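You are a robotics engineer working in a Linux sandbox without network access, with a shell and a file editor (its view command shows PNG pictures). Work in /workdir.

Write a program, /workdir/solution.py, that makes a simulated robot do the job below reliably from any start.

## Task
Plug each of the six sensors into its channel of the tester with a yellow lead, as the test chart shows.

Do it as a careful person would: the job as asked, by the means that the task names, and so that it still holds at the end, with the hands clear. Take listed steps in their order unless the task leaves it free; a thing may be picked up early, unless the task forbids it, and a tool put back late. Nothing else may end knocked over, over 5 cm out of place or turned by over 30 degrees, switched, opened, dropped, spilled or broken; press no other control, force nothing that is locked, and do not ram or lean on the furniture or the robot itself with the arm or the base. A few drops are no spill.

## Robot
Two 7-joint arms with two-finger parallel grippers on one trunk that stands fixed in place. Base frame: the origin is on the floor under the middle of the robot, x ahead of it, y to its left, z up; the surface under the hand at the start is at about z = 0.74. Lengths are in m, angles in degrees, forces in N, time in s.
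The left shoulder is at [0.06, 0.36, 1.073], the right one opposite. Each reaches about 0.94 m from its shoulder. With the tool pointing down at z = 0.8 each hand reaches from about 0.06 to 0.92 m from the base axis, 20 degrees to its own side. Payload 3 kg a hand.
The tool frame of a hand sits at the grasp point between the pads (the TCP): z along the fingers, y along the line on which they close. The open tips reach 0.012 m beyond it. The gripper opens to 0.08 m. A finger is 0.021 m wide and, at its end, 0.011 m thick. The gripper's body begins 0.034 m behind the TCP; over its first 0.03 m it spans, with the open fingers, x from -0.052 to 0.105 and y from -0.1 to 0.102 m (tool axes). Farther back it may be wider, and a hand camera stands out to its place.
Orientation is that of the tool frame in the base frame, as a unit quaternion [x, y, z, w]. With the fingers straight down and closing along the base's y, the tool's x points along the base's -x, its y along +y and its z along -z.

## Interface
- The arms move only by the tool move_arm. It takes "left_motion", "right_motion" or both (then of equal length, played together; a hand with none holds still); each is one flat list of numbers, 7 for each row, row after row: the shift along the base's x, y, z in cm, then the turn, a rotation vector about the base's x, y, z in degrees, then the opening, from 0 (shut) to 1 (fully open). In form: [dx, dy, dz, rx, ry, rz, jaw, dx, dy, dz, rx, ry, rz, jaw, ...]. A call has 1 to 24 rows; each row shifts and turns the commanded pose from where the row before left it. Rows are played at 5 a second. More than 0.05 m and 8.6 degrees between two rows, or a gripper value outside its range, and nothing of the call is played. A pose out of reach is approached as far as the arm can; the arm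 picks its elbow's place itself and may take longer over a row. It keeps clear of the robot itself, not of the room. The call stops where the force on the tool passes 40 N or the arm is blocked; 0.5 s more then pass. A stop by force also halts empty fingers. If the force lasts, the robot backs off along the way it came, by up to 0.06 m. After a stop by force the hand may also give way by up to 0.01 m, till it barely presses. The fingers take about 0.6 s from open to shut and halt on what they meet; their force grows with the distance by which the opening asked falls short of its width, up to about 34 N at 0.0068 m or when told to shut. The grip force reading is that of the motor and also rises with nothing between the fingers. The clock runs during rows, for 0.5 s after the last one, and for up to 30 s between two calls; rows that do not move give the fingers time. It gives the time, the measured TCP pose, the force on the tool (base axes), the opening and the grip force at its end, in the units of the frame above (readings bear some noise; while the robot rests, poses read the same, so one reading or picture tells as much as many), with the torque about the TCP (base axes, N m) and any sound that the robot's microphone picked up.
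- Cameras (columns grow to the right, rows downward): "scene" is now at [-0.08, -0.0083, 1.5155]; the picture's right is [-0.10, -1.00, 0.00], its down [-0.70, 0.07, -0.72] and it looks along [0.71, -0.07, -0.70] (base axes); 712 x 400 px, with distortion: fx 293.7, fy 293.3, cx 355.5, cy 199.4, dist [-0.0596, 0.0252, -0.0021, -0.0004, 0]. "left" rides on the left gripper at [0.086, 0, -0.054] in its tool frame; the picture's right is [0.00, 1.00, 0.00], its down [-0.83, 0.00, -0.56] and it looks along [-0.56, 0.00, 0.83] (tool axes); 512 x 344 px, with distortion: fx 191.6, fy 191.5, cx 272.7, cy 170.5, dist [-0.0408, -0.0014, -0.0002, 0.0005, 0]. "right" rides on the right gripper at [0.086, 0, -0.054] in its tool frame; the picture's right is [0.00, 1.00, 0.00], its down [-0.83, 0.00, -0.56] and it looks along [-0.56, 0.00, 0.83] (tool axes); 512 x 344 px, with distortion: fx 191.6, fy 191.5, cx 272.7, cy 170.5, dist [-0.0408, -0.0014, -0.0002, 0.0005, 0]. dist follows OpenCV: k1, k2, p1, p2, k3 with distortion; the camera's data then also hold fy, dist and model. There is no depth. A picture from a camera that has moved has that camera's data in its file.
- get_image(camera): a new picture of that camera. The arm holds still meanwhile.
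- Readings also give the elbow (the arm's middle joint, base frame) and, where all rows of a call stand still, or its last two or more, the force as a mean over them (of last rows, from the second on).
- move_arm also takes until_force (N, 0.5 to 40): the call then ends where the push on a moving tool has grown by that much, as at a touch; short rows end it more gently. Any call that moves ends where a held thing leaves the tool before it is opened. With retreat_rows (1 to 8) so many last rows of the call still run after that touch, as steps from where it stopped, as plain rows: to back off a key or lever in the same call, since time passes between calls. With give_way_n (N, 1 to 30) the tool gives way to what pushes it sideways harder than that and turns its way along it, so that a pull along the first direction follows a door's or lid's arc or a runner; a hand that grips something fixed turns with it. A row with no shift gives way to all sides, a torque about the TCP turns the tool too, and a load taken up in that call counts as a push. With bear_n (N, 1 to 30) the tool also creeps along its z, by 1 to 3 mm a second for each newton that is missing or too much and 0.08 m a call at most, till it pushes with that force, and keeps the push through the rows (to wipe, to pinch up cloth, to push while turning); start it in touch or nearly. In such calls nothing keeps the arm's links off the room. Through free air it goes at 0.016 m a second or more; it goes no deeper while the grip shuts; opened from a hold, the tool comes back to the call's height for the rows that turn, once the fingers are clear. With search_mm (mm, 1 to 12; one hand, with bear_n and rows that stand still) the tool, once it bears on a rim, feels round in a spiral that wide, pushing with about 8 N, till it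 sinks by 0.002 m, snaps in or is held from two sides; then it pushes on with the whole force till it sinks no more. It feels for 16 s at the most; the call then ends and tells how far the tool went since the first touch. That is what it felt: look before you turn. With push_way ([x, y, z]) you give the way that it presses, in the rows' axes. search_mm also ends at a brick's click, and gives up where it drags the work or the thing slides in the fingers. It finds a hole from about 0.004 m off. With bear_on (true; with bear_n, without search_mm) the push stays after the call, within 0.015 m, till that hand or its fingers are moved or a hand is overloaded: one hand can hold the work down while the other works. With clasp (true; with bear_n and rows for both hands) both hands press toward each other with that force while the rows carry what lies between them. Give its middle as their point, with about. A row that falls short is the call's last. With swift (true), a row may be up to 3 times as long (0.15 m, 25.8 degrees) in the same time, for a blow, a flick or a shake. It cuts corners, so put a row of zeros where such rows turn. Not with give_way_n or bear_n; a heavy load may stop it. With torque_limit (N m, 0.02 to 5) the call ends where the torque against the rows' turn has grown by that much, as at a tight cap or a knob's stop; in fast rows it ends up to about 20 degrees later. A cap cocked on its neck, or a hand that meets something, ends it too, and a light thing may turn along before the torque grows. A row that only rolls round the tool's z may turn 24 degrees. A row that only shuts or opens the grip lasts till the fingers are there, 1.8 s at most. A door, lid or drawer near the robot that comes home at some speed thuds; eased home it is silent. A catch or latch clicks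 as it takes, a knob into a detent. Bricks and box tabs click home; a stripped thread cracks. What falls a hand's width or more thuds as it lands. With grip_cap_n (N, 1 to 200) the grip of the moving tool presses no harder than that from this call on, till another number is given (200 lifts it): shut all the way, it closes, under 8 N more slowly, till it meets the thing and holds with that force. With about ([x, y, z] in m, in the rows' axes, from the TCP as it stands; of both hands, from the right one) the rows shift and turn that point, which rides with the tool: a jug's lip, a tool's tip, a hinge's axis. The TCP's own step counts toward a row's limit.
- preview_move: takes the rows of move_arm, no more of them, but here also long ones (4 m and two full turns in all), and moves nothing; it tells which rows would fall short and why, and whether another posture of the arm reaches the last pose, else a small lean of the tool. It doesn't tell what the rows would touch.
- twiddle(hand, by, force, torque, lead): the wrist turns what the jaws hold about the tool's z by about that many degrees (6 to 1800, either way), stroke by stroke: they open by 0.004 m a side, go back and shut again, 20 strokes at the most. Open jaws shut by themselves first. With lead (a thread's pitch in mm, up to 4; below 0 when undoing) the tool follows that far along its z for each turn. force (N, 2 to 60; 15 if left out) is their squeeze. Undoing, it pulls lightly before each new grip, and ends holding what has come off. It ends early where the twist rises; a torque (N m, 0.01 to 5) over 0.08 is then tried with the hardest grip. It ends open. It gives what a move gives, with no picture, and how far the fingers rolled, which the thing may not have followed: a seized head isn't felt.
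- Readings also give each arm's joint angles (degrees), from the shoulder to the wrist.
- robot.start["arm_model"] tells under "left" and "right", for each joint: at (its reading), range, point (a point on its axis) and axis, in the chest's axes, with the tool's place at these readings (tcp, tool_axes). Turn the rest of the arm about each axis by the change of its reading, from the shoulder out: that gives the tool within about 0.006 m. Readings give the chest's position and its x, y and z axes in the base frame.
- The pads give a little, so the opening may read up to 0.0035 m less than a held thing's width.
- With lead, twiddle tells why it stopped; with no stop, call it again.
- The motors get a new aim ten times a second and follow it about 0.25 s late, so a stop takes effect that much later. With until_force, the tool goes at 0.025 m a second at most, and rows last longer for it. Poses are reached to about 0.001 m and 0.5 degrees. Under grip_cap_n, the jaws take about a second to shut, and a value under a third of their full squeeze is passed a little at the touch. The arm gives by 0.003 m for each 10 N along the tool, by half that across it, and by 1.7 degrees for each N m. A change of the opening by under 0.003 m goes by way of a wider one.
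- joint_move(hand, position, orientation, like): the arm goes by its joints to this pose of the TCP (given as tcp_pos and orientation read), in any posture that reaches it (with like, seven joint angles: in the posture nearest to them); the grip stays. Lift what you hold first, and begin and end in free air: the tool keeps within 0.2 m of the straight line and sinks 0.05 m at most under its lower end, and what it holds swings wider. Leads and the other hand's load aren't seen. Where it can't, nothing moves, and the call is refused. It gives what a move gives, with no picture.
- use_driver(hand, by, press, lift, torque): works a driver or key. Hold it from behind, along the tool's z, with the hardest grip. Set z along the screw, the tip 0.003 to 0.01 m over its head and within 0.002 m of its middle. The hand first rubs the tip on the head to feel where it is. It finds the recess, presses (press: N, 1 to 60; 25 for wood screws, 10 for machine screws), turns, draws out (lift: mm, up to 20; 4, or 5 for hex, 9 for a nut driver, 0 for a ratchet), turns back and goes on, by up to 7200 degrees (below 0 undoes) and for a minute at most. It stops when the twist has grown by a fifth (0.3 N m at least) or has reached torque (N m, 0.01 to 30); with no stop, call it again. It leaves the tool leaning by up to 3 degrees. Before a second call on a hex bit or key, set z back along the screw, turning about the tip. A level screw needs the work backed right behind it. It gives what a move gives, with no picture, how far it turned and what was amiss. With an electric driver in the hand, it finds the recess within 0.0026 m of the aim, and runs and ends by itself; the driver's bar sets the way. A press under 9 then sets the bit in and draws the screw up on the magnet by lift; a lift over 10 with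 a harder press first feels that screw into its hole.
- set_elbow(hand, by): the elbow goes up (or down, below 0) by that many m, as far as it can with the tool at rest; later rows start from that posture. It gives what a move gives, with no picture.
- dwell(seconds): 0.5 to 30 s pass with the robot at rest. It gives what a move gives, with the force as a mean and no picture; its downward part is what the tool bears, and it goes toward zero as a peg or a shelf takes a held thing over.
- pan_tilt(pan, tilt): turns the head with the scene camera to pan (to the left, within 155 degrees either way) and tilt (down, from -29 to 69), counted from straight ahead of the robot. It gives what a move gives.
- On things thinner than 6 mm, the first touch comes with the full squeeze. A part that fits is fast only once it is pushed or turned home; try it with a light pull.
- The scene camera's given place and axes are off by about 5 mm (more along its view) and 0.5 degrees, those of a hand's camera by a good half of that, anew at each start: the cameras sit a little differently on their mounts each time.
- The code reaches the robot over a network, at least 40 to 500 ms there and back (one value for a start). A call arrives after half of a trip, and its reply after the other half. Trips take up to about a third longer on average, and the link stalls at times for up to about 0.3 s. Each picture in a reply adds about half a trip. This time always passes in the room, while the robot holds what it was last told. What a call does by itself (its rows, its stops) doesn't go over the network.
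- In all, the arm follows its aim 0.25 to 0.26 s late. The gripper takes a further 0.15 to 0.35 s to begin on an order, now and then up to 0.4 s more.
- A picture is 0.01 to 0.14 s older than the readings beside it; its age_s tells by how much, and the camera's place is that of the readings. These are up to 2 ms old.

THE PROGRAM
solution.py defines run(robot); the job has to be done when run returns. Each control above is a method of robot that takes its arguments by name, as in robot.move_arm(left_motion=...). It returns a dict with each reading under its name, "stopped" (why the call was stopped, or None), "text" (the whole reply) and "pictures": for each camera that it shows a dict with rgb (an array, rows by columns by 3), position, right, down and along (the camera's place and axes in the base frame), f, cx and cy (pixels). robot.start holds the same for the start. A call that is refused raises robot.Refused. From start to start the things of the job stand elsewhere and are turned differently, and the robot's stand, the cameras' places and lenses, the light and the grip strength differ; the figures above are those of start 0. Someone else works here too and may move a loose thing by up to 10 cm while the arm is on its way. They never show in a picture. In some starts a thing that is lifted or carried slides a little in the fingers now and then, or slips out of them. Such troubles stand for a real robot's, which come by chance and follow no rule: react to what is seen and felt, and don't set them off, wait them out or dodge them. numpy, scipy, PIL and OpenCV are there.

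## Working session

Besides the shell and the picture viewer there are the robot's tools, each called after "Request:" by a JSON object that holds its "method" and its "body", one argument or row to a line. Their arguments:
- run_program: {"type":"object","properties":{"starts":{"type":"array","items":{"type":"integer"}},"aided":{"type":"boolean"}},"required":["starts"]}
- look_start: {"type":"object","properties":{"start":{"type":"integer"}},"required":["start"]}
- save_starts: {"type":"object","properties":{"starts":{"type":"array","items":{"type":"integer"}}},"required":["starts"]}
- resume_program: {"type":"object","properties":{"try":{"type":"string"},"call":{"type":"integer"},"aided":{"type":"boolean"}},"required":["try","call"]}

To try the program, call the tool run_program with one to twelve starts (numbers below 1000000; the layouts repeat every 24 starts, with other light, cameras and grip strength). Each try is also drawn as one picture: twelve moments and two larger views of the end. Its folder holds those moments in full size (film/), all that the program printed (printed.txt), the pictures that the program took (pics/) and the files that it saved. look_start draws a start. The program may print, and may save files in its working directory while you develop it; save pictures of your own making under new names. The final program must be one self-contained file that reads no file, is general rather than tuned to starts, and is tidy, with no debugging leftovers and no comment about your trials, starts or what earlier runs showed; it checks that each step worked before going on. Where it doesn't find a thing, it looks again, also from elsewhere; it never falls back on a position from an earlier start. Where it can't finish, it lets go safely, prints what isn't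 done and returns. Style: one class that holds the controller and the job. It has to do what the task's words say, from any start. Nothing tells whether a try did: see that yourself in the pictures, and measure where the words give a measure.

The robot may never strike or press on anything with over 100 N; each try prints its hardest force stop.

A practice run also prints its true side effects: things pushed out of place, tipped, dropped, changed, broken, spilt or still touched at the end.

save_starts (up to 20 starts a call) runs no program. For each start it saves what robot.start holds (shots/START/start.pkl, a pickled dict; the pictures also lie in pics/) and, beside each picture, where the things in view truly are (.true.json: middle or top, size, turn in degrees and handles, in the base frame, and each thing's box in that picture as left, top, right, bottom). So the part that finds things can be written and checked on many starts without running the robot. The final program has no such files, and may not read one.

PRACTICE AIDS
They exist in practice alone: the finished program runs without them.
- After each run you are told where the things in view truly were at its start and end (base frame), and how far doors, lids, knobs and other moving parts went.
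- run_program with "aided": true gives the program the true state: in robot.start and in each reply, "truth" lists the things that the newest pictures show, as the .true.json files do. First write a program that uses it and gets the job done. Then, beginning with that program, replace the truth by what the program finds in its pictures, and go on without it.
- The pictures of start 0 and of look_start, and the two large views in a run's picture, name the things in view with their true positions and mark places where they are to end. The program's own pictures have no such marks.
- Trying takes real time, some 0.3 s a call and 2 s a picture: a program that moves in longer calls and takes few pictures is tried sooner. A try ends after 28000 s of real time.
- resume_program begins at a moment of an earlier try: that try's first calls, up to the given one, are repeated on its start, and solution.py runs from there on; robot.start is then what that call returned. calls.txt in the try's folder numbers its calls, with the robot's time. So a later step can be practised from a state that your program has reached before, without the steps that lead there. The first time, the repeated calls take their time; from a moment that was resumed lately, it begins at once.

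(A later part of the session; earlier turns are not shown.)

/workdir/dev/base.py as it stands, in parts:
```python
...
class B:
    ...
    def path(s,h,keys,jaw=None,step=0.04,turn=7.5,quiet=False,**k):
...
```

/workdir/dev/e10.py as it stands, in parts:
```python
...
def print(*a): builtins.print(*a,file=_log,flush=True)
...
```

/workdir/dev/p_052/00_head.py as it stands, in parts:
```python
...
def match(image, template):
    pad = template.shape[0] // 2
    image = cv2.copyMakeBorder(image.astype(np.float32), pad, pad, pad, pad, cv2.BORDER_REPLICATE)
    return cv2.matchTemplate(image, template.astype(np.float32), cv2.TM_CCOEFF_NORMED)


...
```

View /tmp/m5016.png

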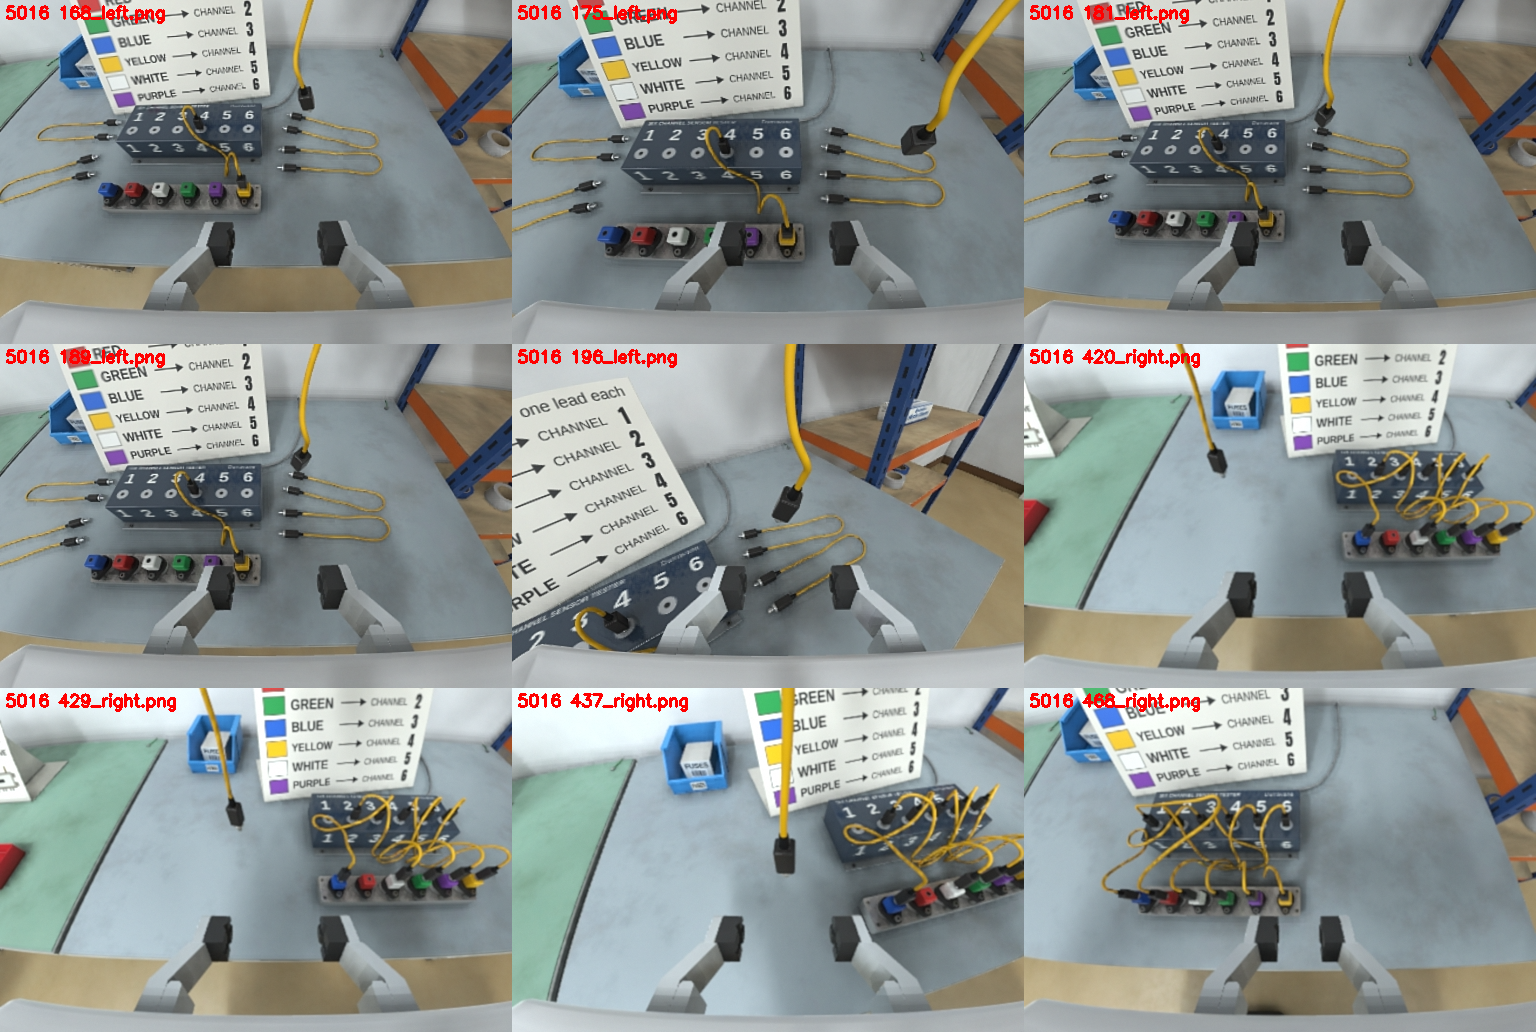

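View /tmp/m5028.png

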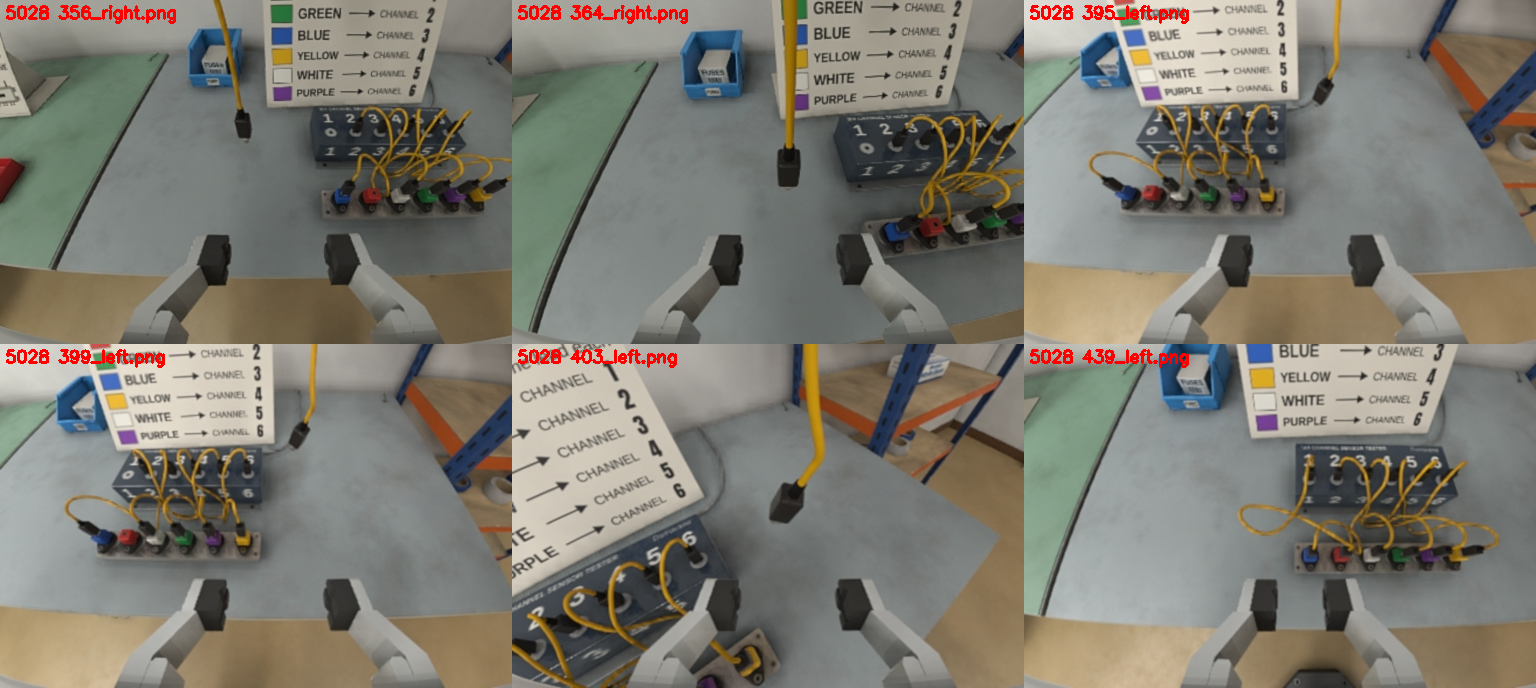

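View /tmp/m5039.png

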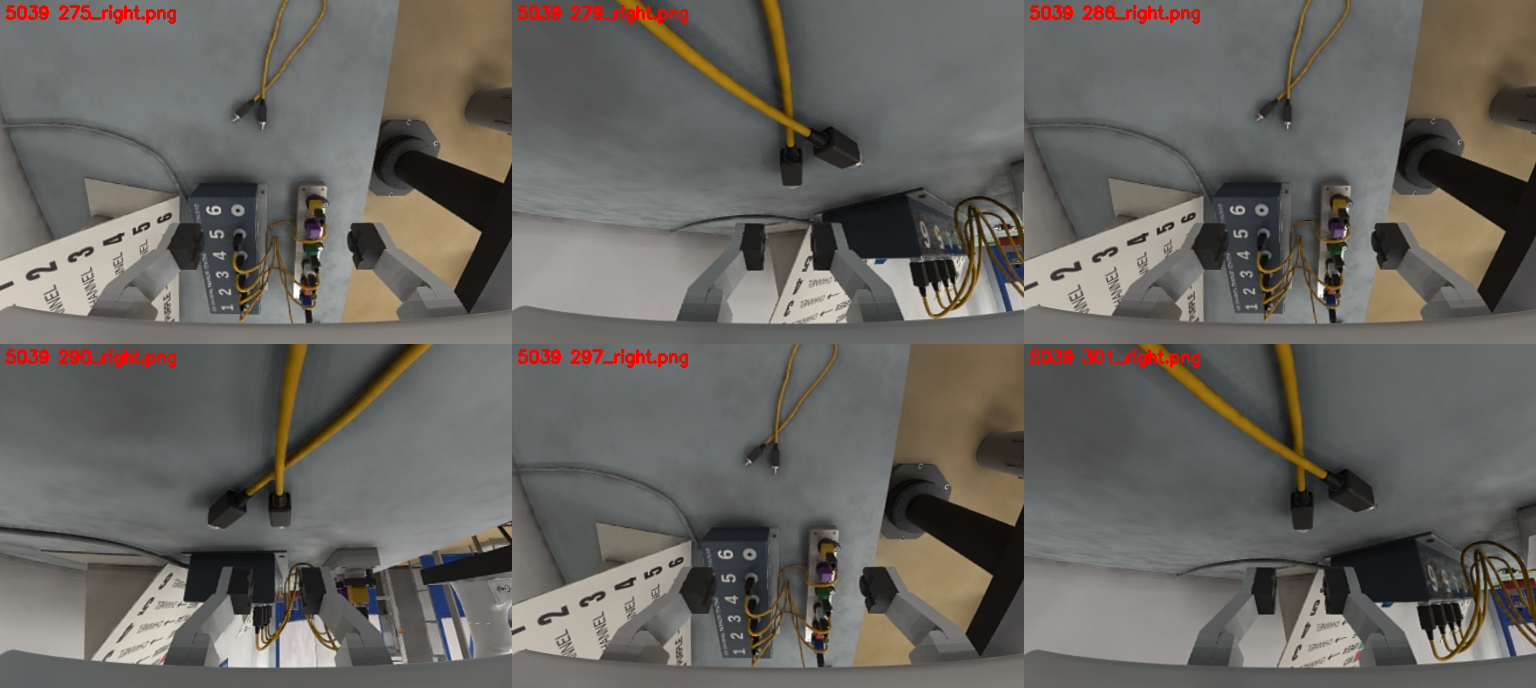

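View /tmp/m5023.png

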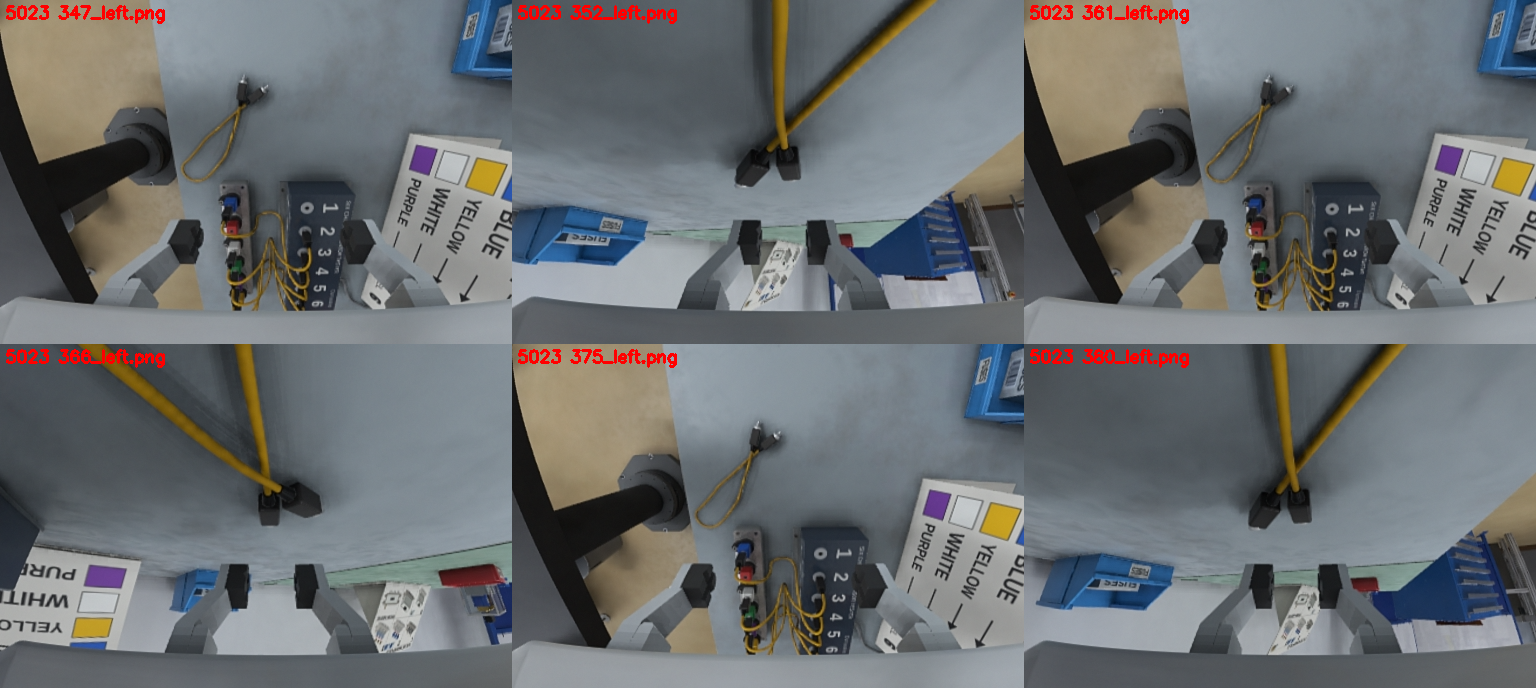

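```bash
cd /workdir; python3 - <<'E'
import re
def load(d):
    return [(int(a),float(b),c) for a,b,c in (re.match(r'(\d+) ([\d.]+) s (\S+)',l).groups() for l in open(d+'/calls.txt') if re.match(r'\d+ [\d.]+ s',l))]
import glob,os
for d,lo,hi in (('runs/054_start5016','127_right','168_left'),('runs/053_start5028','364_right','395_left'),('runs/054_start5017','362_right','399_left')):
    calls=load(d)
    pics=sorted(os.path.basename(p)[:-4] for p in glob.glob(d+'/pics/*.png'))
    pics=[p for p in pics if not p.startswith('000')]
    imgs=[k for k,c in enumerate(calls) if c[2]=='get_image']
    print(d,len(pics),len(imgs))
    a,b=imgs[pics.index(lo)],imgs[pics.index(hi)]
    print(' t0',calls[a][1],' '.join(f"{calls[k][0]}:{calls[k][2][:5]}:{calls[k][1]-calls[k-1][1]:.1f}" for k in range(a,b+1)))
E
```

```text
runs/054_start5016 70 70
 t0 228.0 100:get_i:0.2 101:move_:3.4 102:move_:1.6 103:move_:0.9 104:move_:3.8 105:move_:3.7 106:move_:3.6 107:move_:1.6 108:move_:3.2 109:move_:2.4 110:move_:2.9 111:move_:10.4 112:move_:1.5 113:move_:1.6 114:move_:1.2 115:move_:2.2 116:move_:1.5 117:move_:1.8 118:move_:1.2 119:move_:3.0 120:move_:3.7 121:move_:1.8 122:move_:3.6 123:move_:3.8 124:move_:3.8 125:move_:2.9 126:move_:3.5 127:move_:3.6 128:move_:2.9 129:move_:1.6 130:move_:2.0 131:move_:4.4 132:move_:4.5 133:dwell:6.8 134:dwell:1.2 135:get_i:0.3
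runs/053_start5028 59 59
 t0 805.9 316:get_i:0.4 317:move_:3.1 318:move_:1.8 319:move_:1.1 320:move_:3.9 321:move_:4.0 322:move_:3.7 323:move_:1.7 324:move_:2.8 325:move_:2.5 326:move_:3.1 327:move_:1.9 328:move_:1.3 329:move_:3.2 330:move_:3.3 331:move_:1.9 332:move_:3.8 333:move_:4.0 334:move_:4.0 335:move_:3.1 336:move_:3.7 337:move_:3.8 338:move_:3.2 339:move_:1.7 340:move_:2.1 341:move_:4.6 342:move_:4.6 343:dwell:6.9 344:dwell:1.5 345:get_i:0.4
runs/054_start5017 54 54
 t0 680.0 315:get_i:0.2 316:move_:2.7 317:move_:1.6 318:move_:0.8 319:move_:3.7 320:move_:3.6 321:move_:3.4 322:move_:1.4 323:move_:2.4 324:move_:2.3 325:move_:2.6 326:move_:3.7 327:move_:1.5 328:move_:2.0 329:move_:2.2 330:move_:4.5 331:move_:4.4 332:move_:1.0 333:move_:1.8 334:move_:2.3 335:move_:2.0 336:move_:1.4 337:move_:9.1 338:move_:1.8 339:move_:1.7 340:move_:1.2 341:move_:1.2 342:move_:2.2 343:move_:1.5 344:move_:3.5 345:move_:1.2 346:move_:2.0 347:move_:2.3 348:move_:4.8 349:move_:4.6 350:get_i:0.1
```

```bash
cd /workdir; ls runs/053_start5028/film; cat > /tmp/ends.py <<'E'
import glob,cv2,numpy as np,os
ds=sorted(glob.glob('runs/05[34]_start50*'),key=lambda d:d[-4:])
tiles=[]
for d in ds:
    f=sorted(glob.glob(d+'/pics/*_left.png'))[-1]
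    im=cv2.imread(f)[70:260,200:490]
    im=cv2.resize(im,None,fx=1.75,fy=1.75,interpolation=cv2.INTER_CUBIC)
    cv2.putText(im,d[-4:],(5,22),cv2.FONT_HERSHEY_SIMPLEX,0.7,(0,0,255),2)
    tiles.append(im)
for n in range(2):
    t=tiles[12*n:12*n+12]
    cv2.imwrite(f'/tmp/ends{n}.png',np.vstack([np.hstack(t[i:i+3]) for i in range(0,12,3)]))
print(len(ds))
E
python3 /tmp/ends.py
```

```text
00_0s.png
01_46s.png
02_73s.png
03_119s.png
04_175s.png
05_223s.png
06_317s.png
07_398s.png
08_556s.png
09_776s.png
10_864s.png
11_1011s.png
24
```

View /tmp/ends0.png

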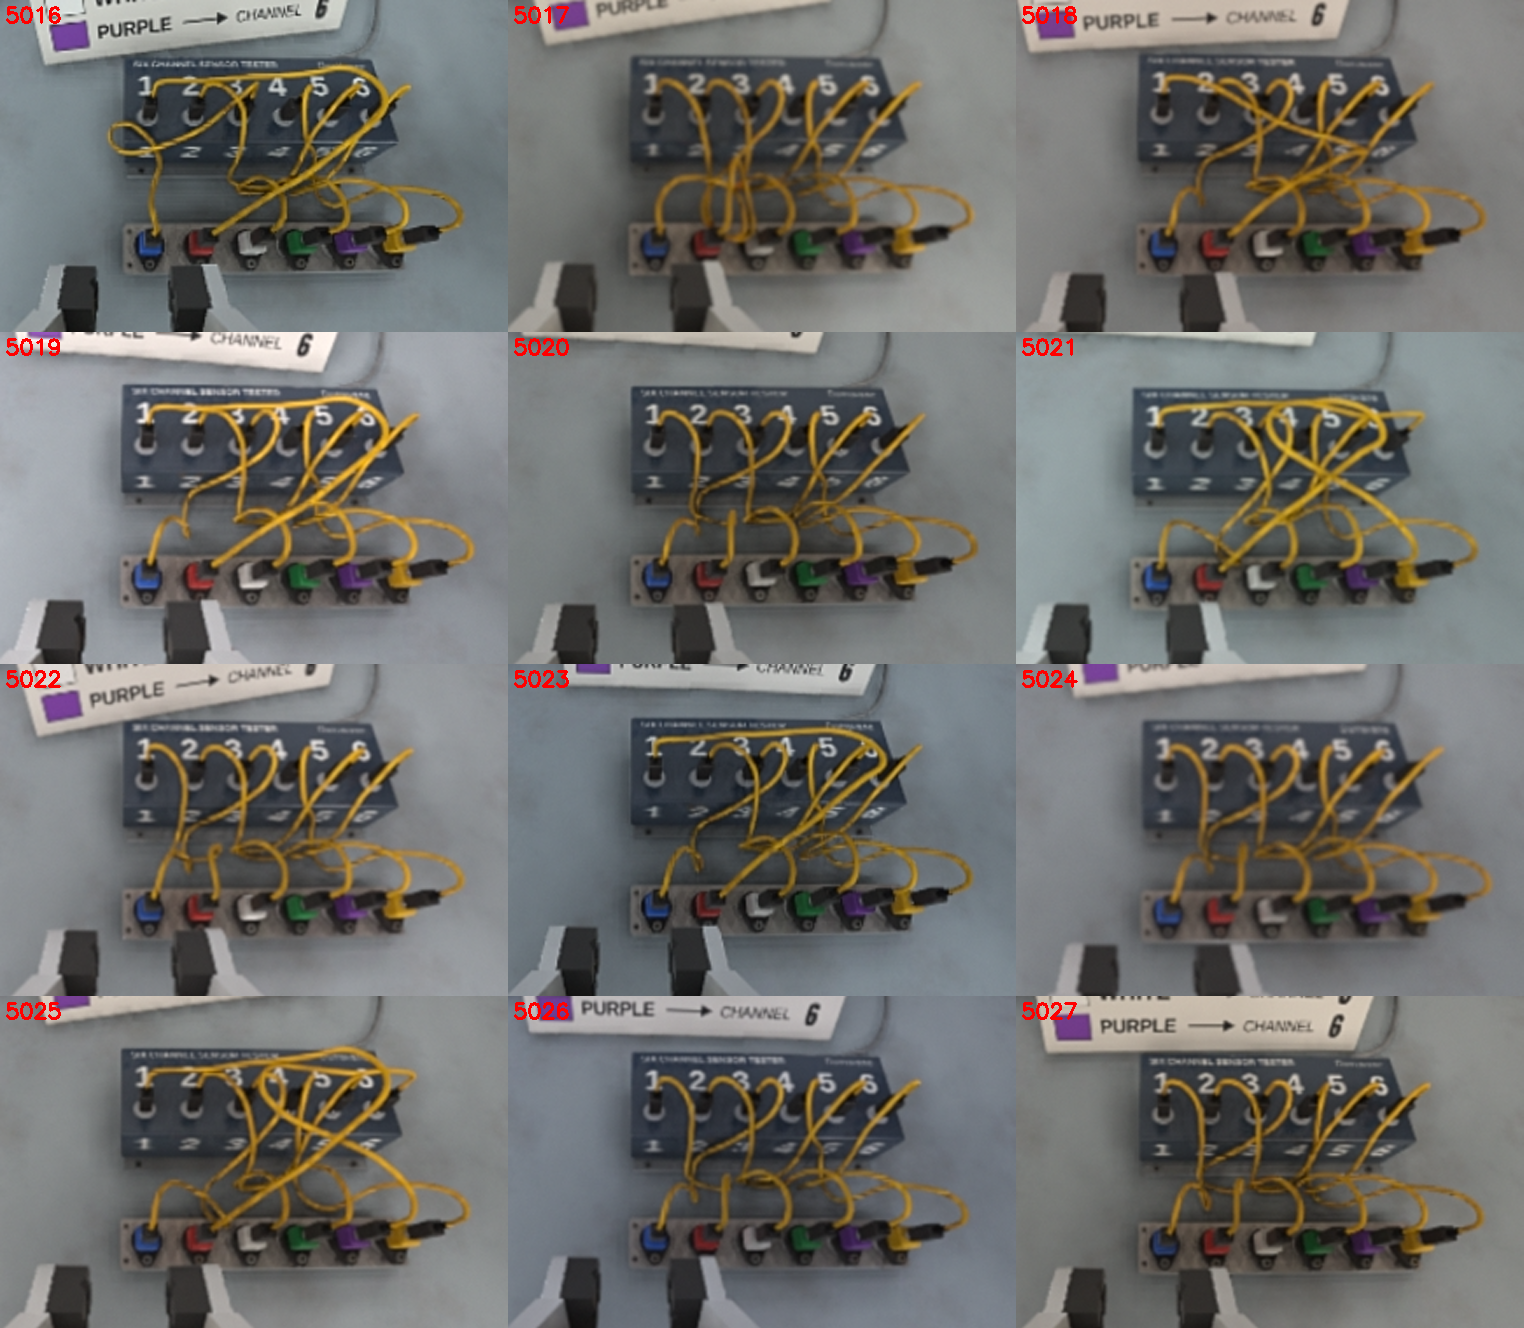

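View /tmp/ends1.png

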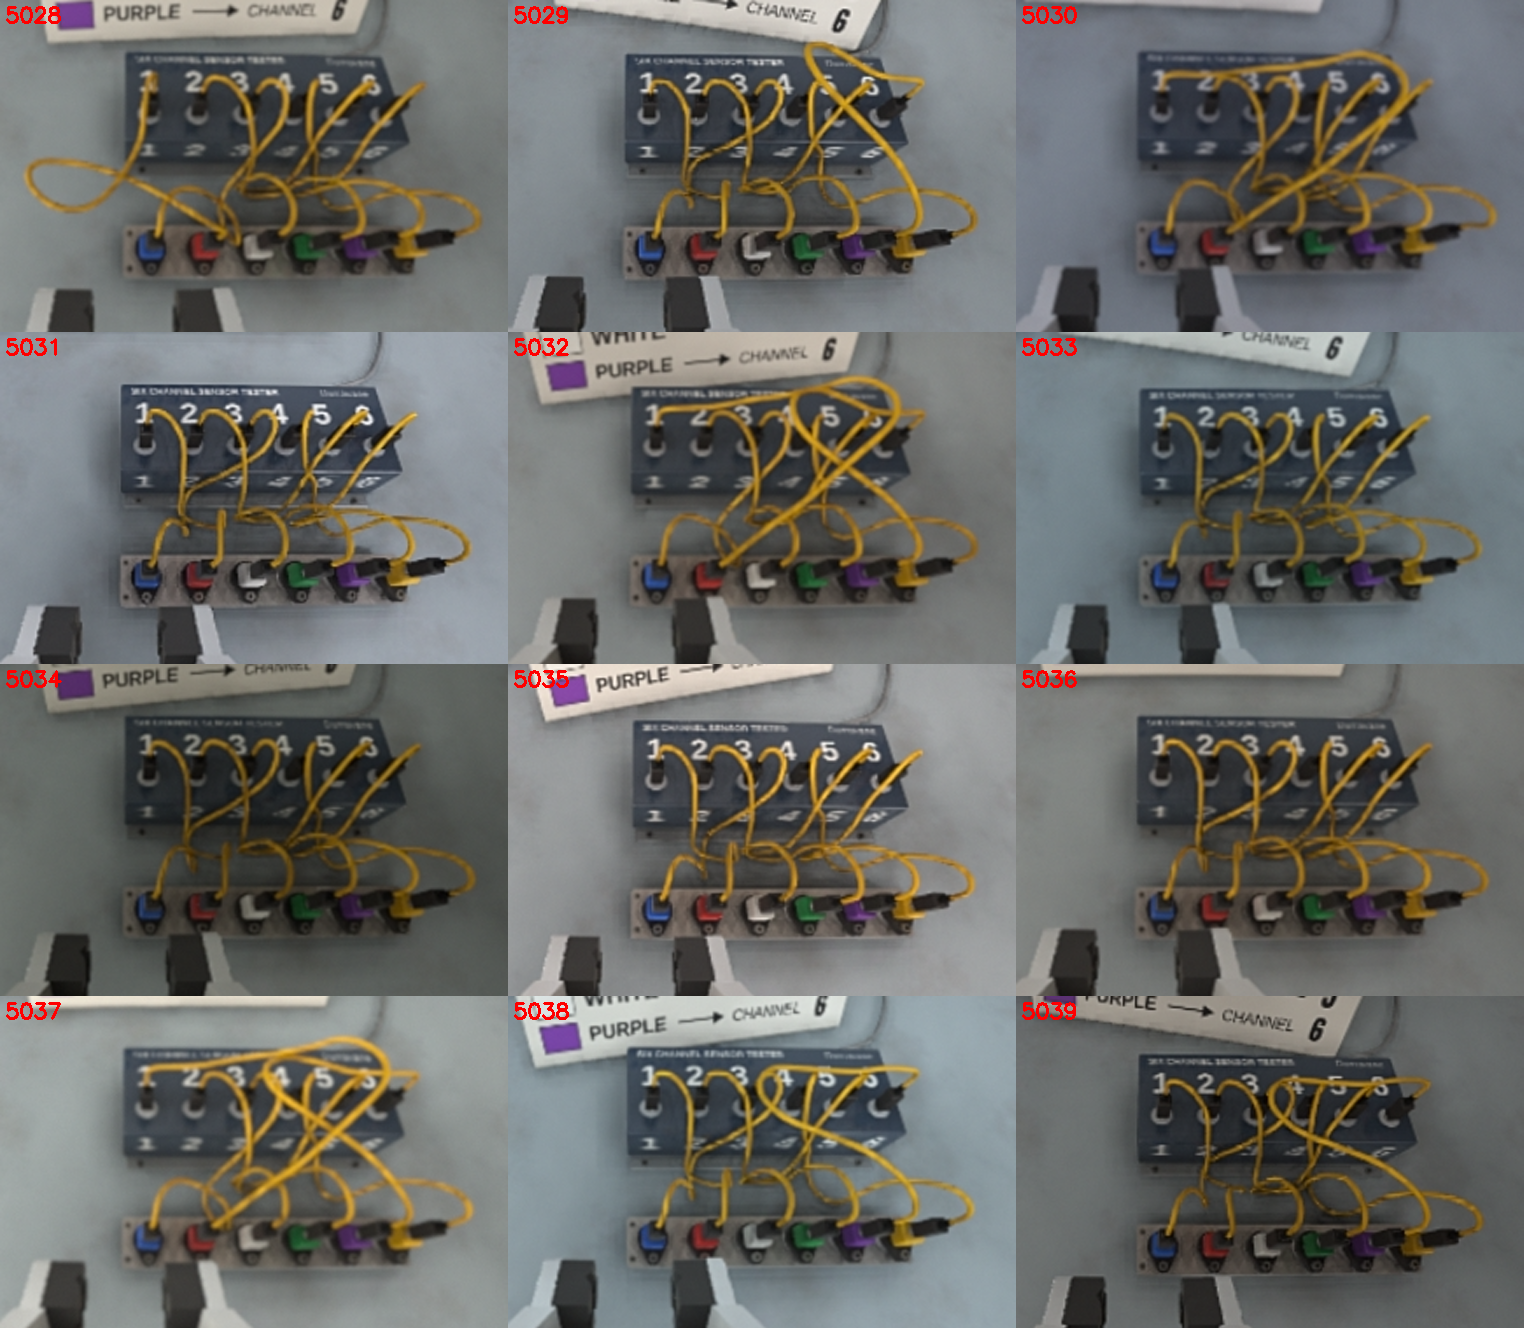

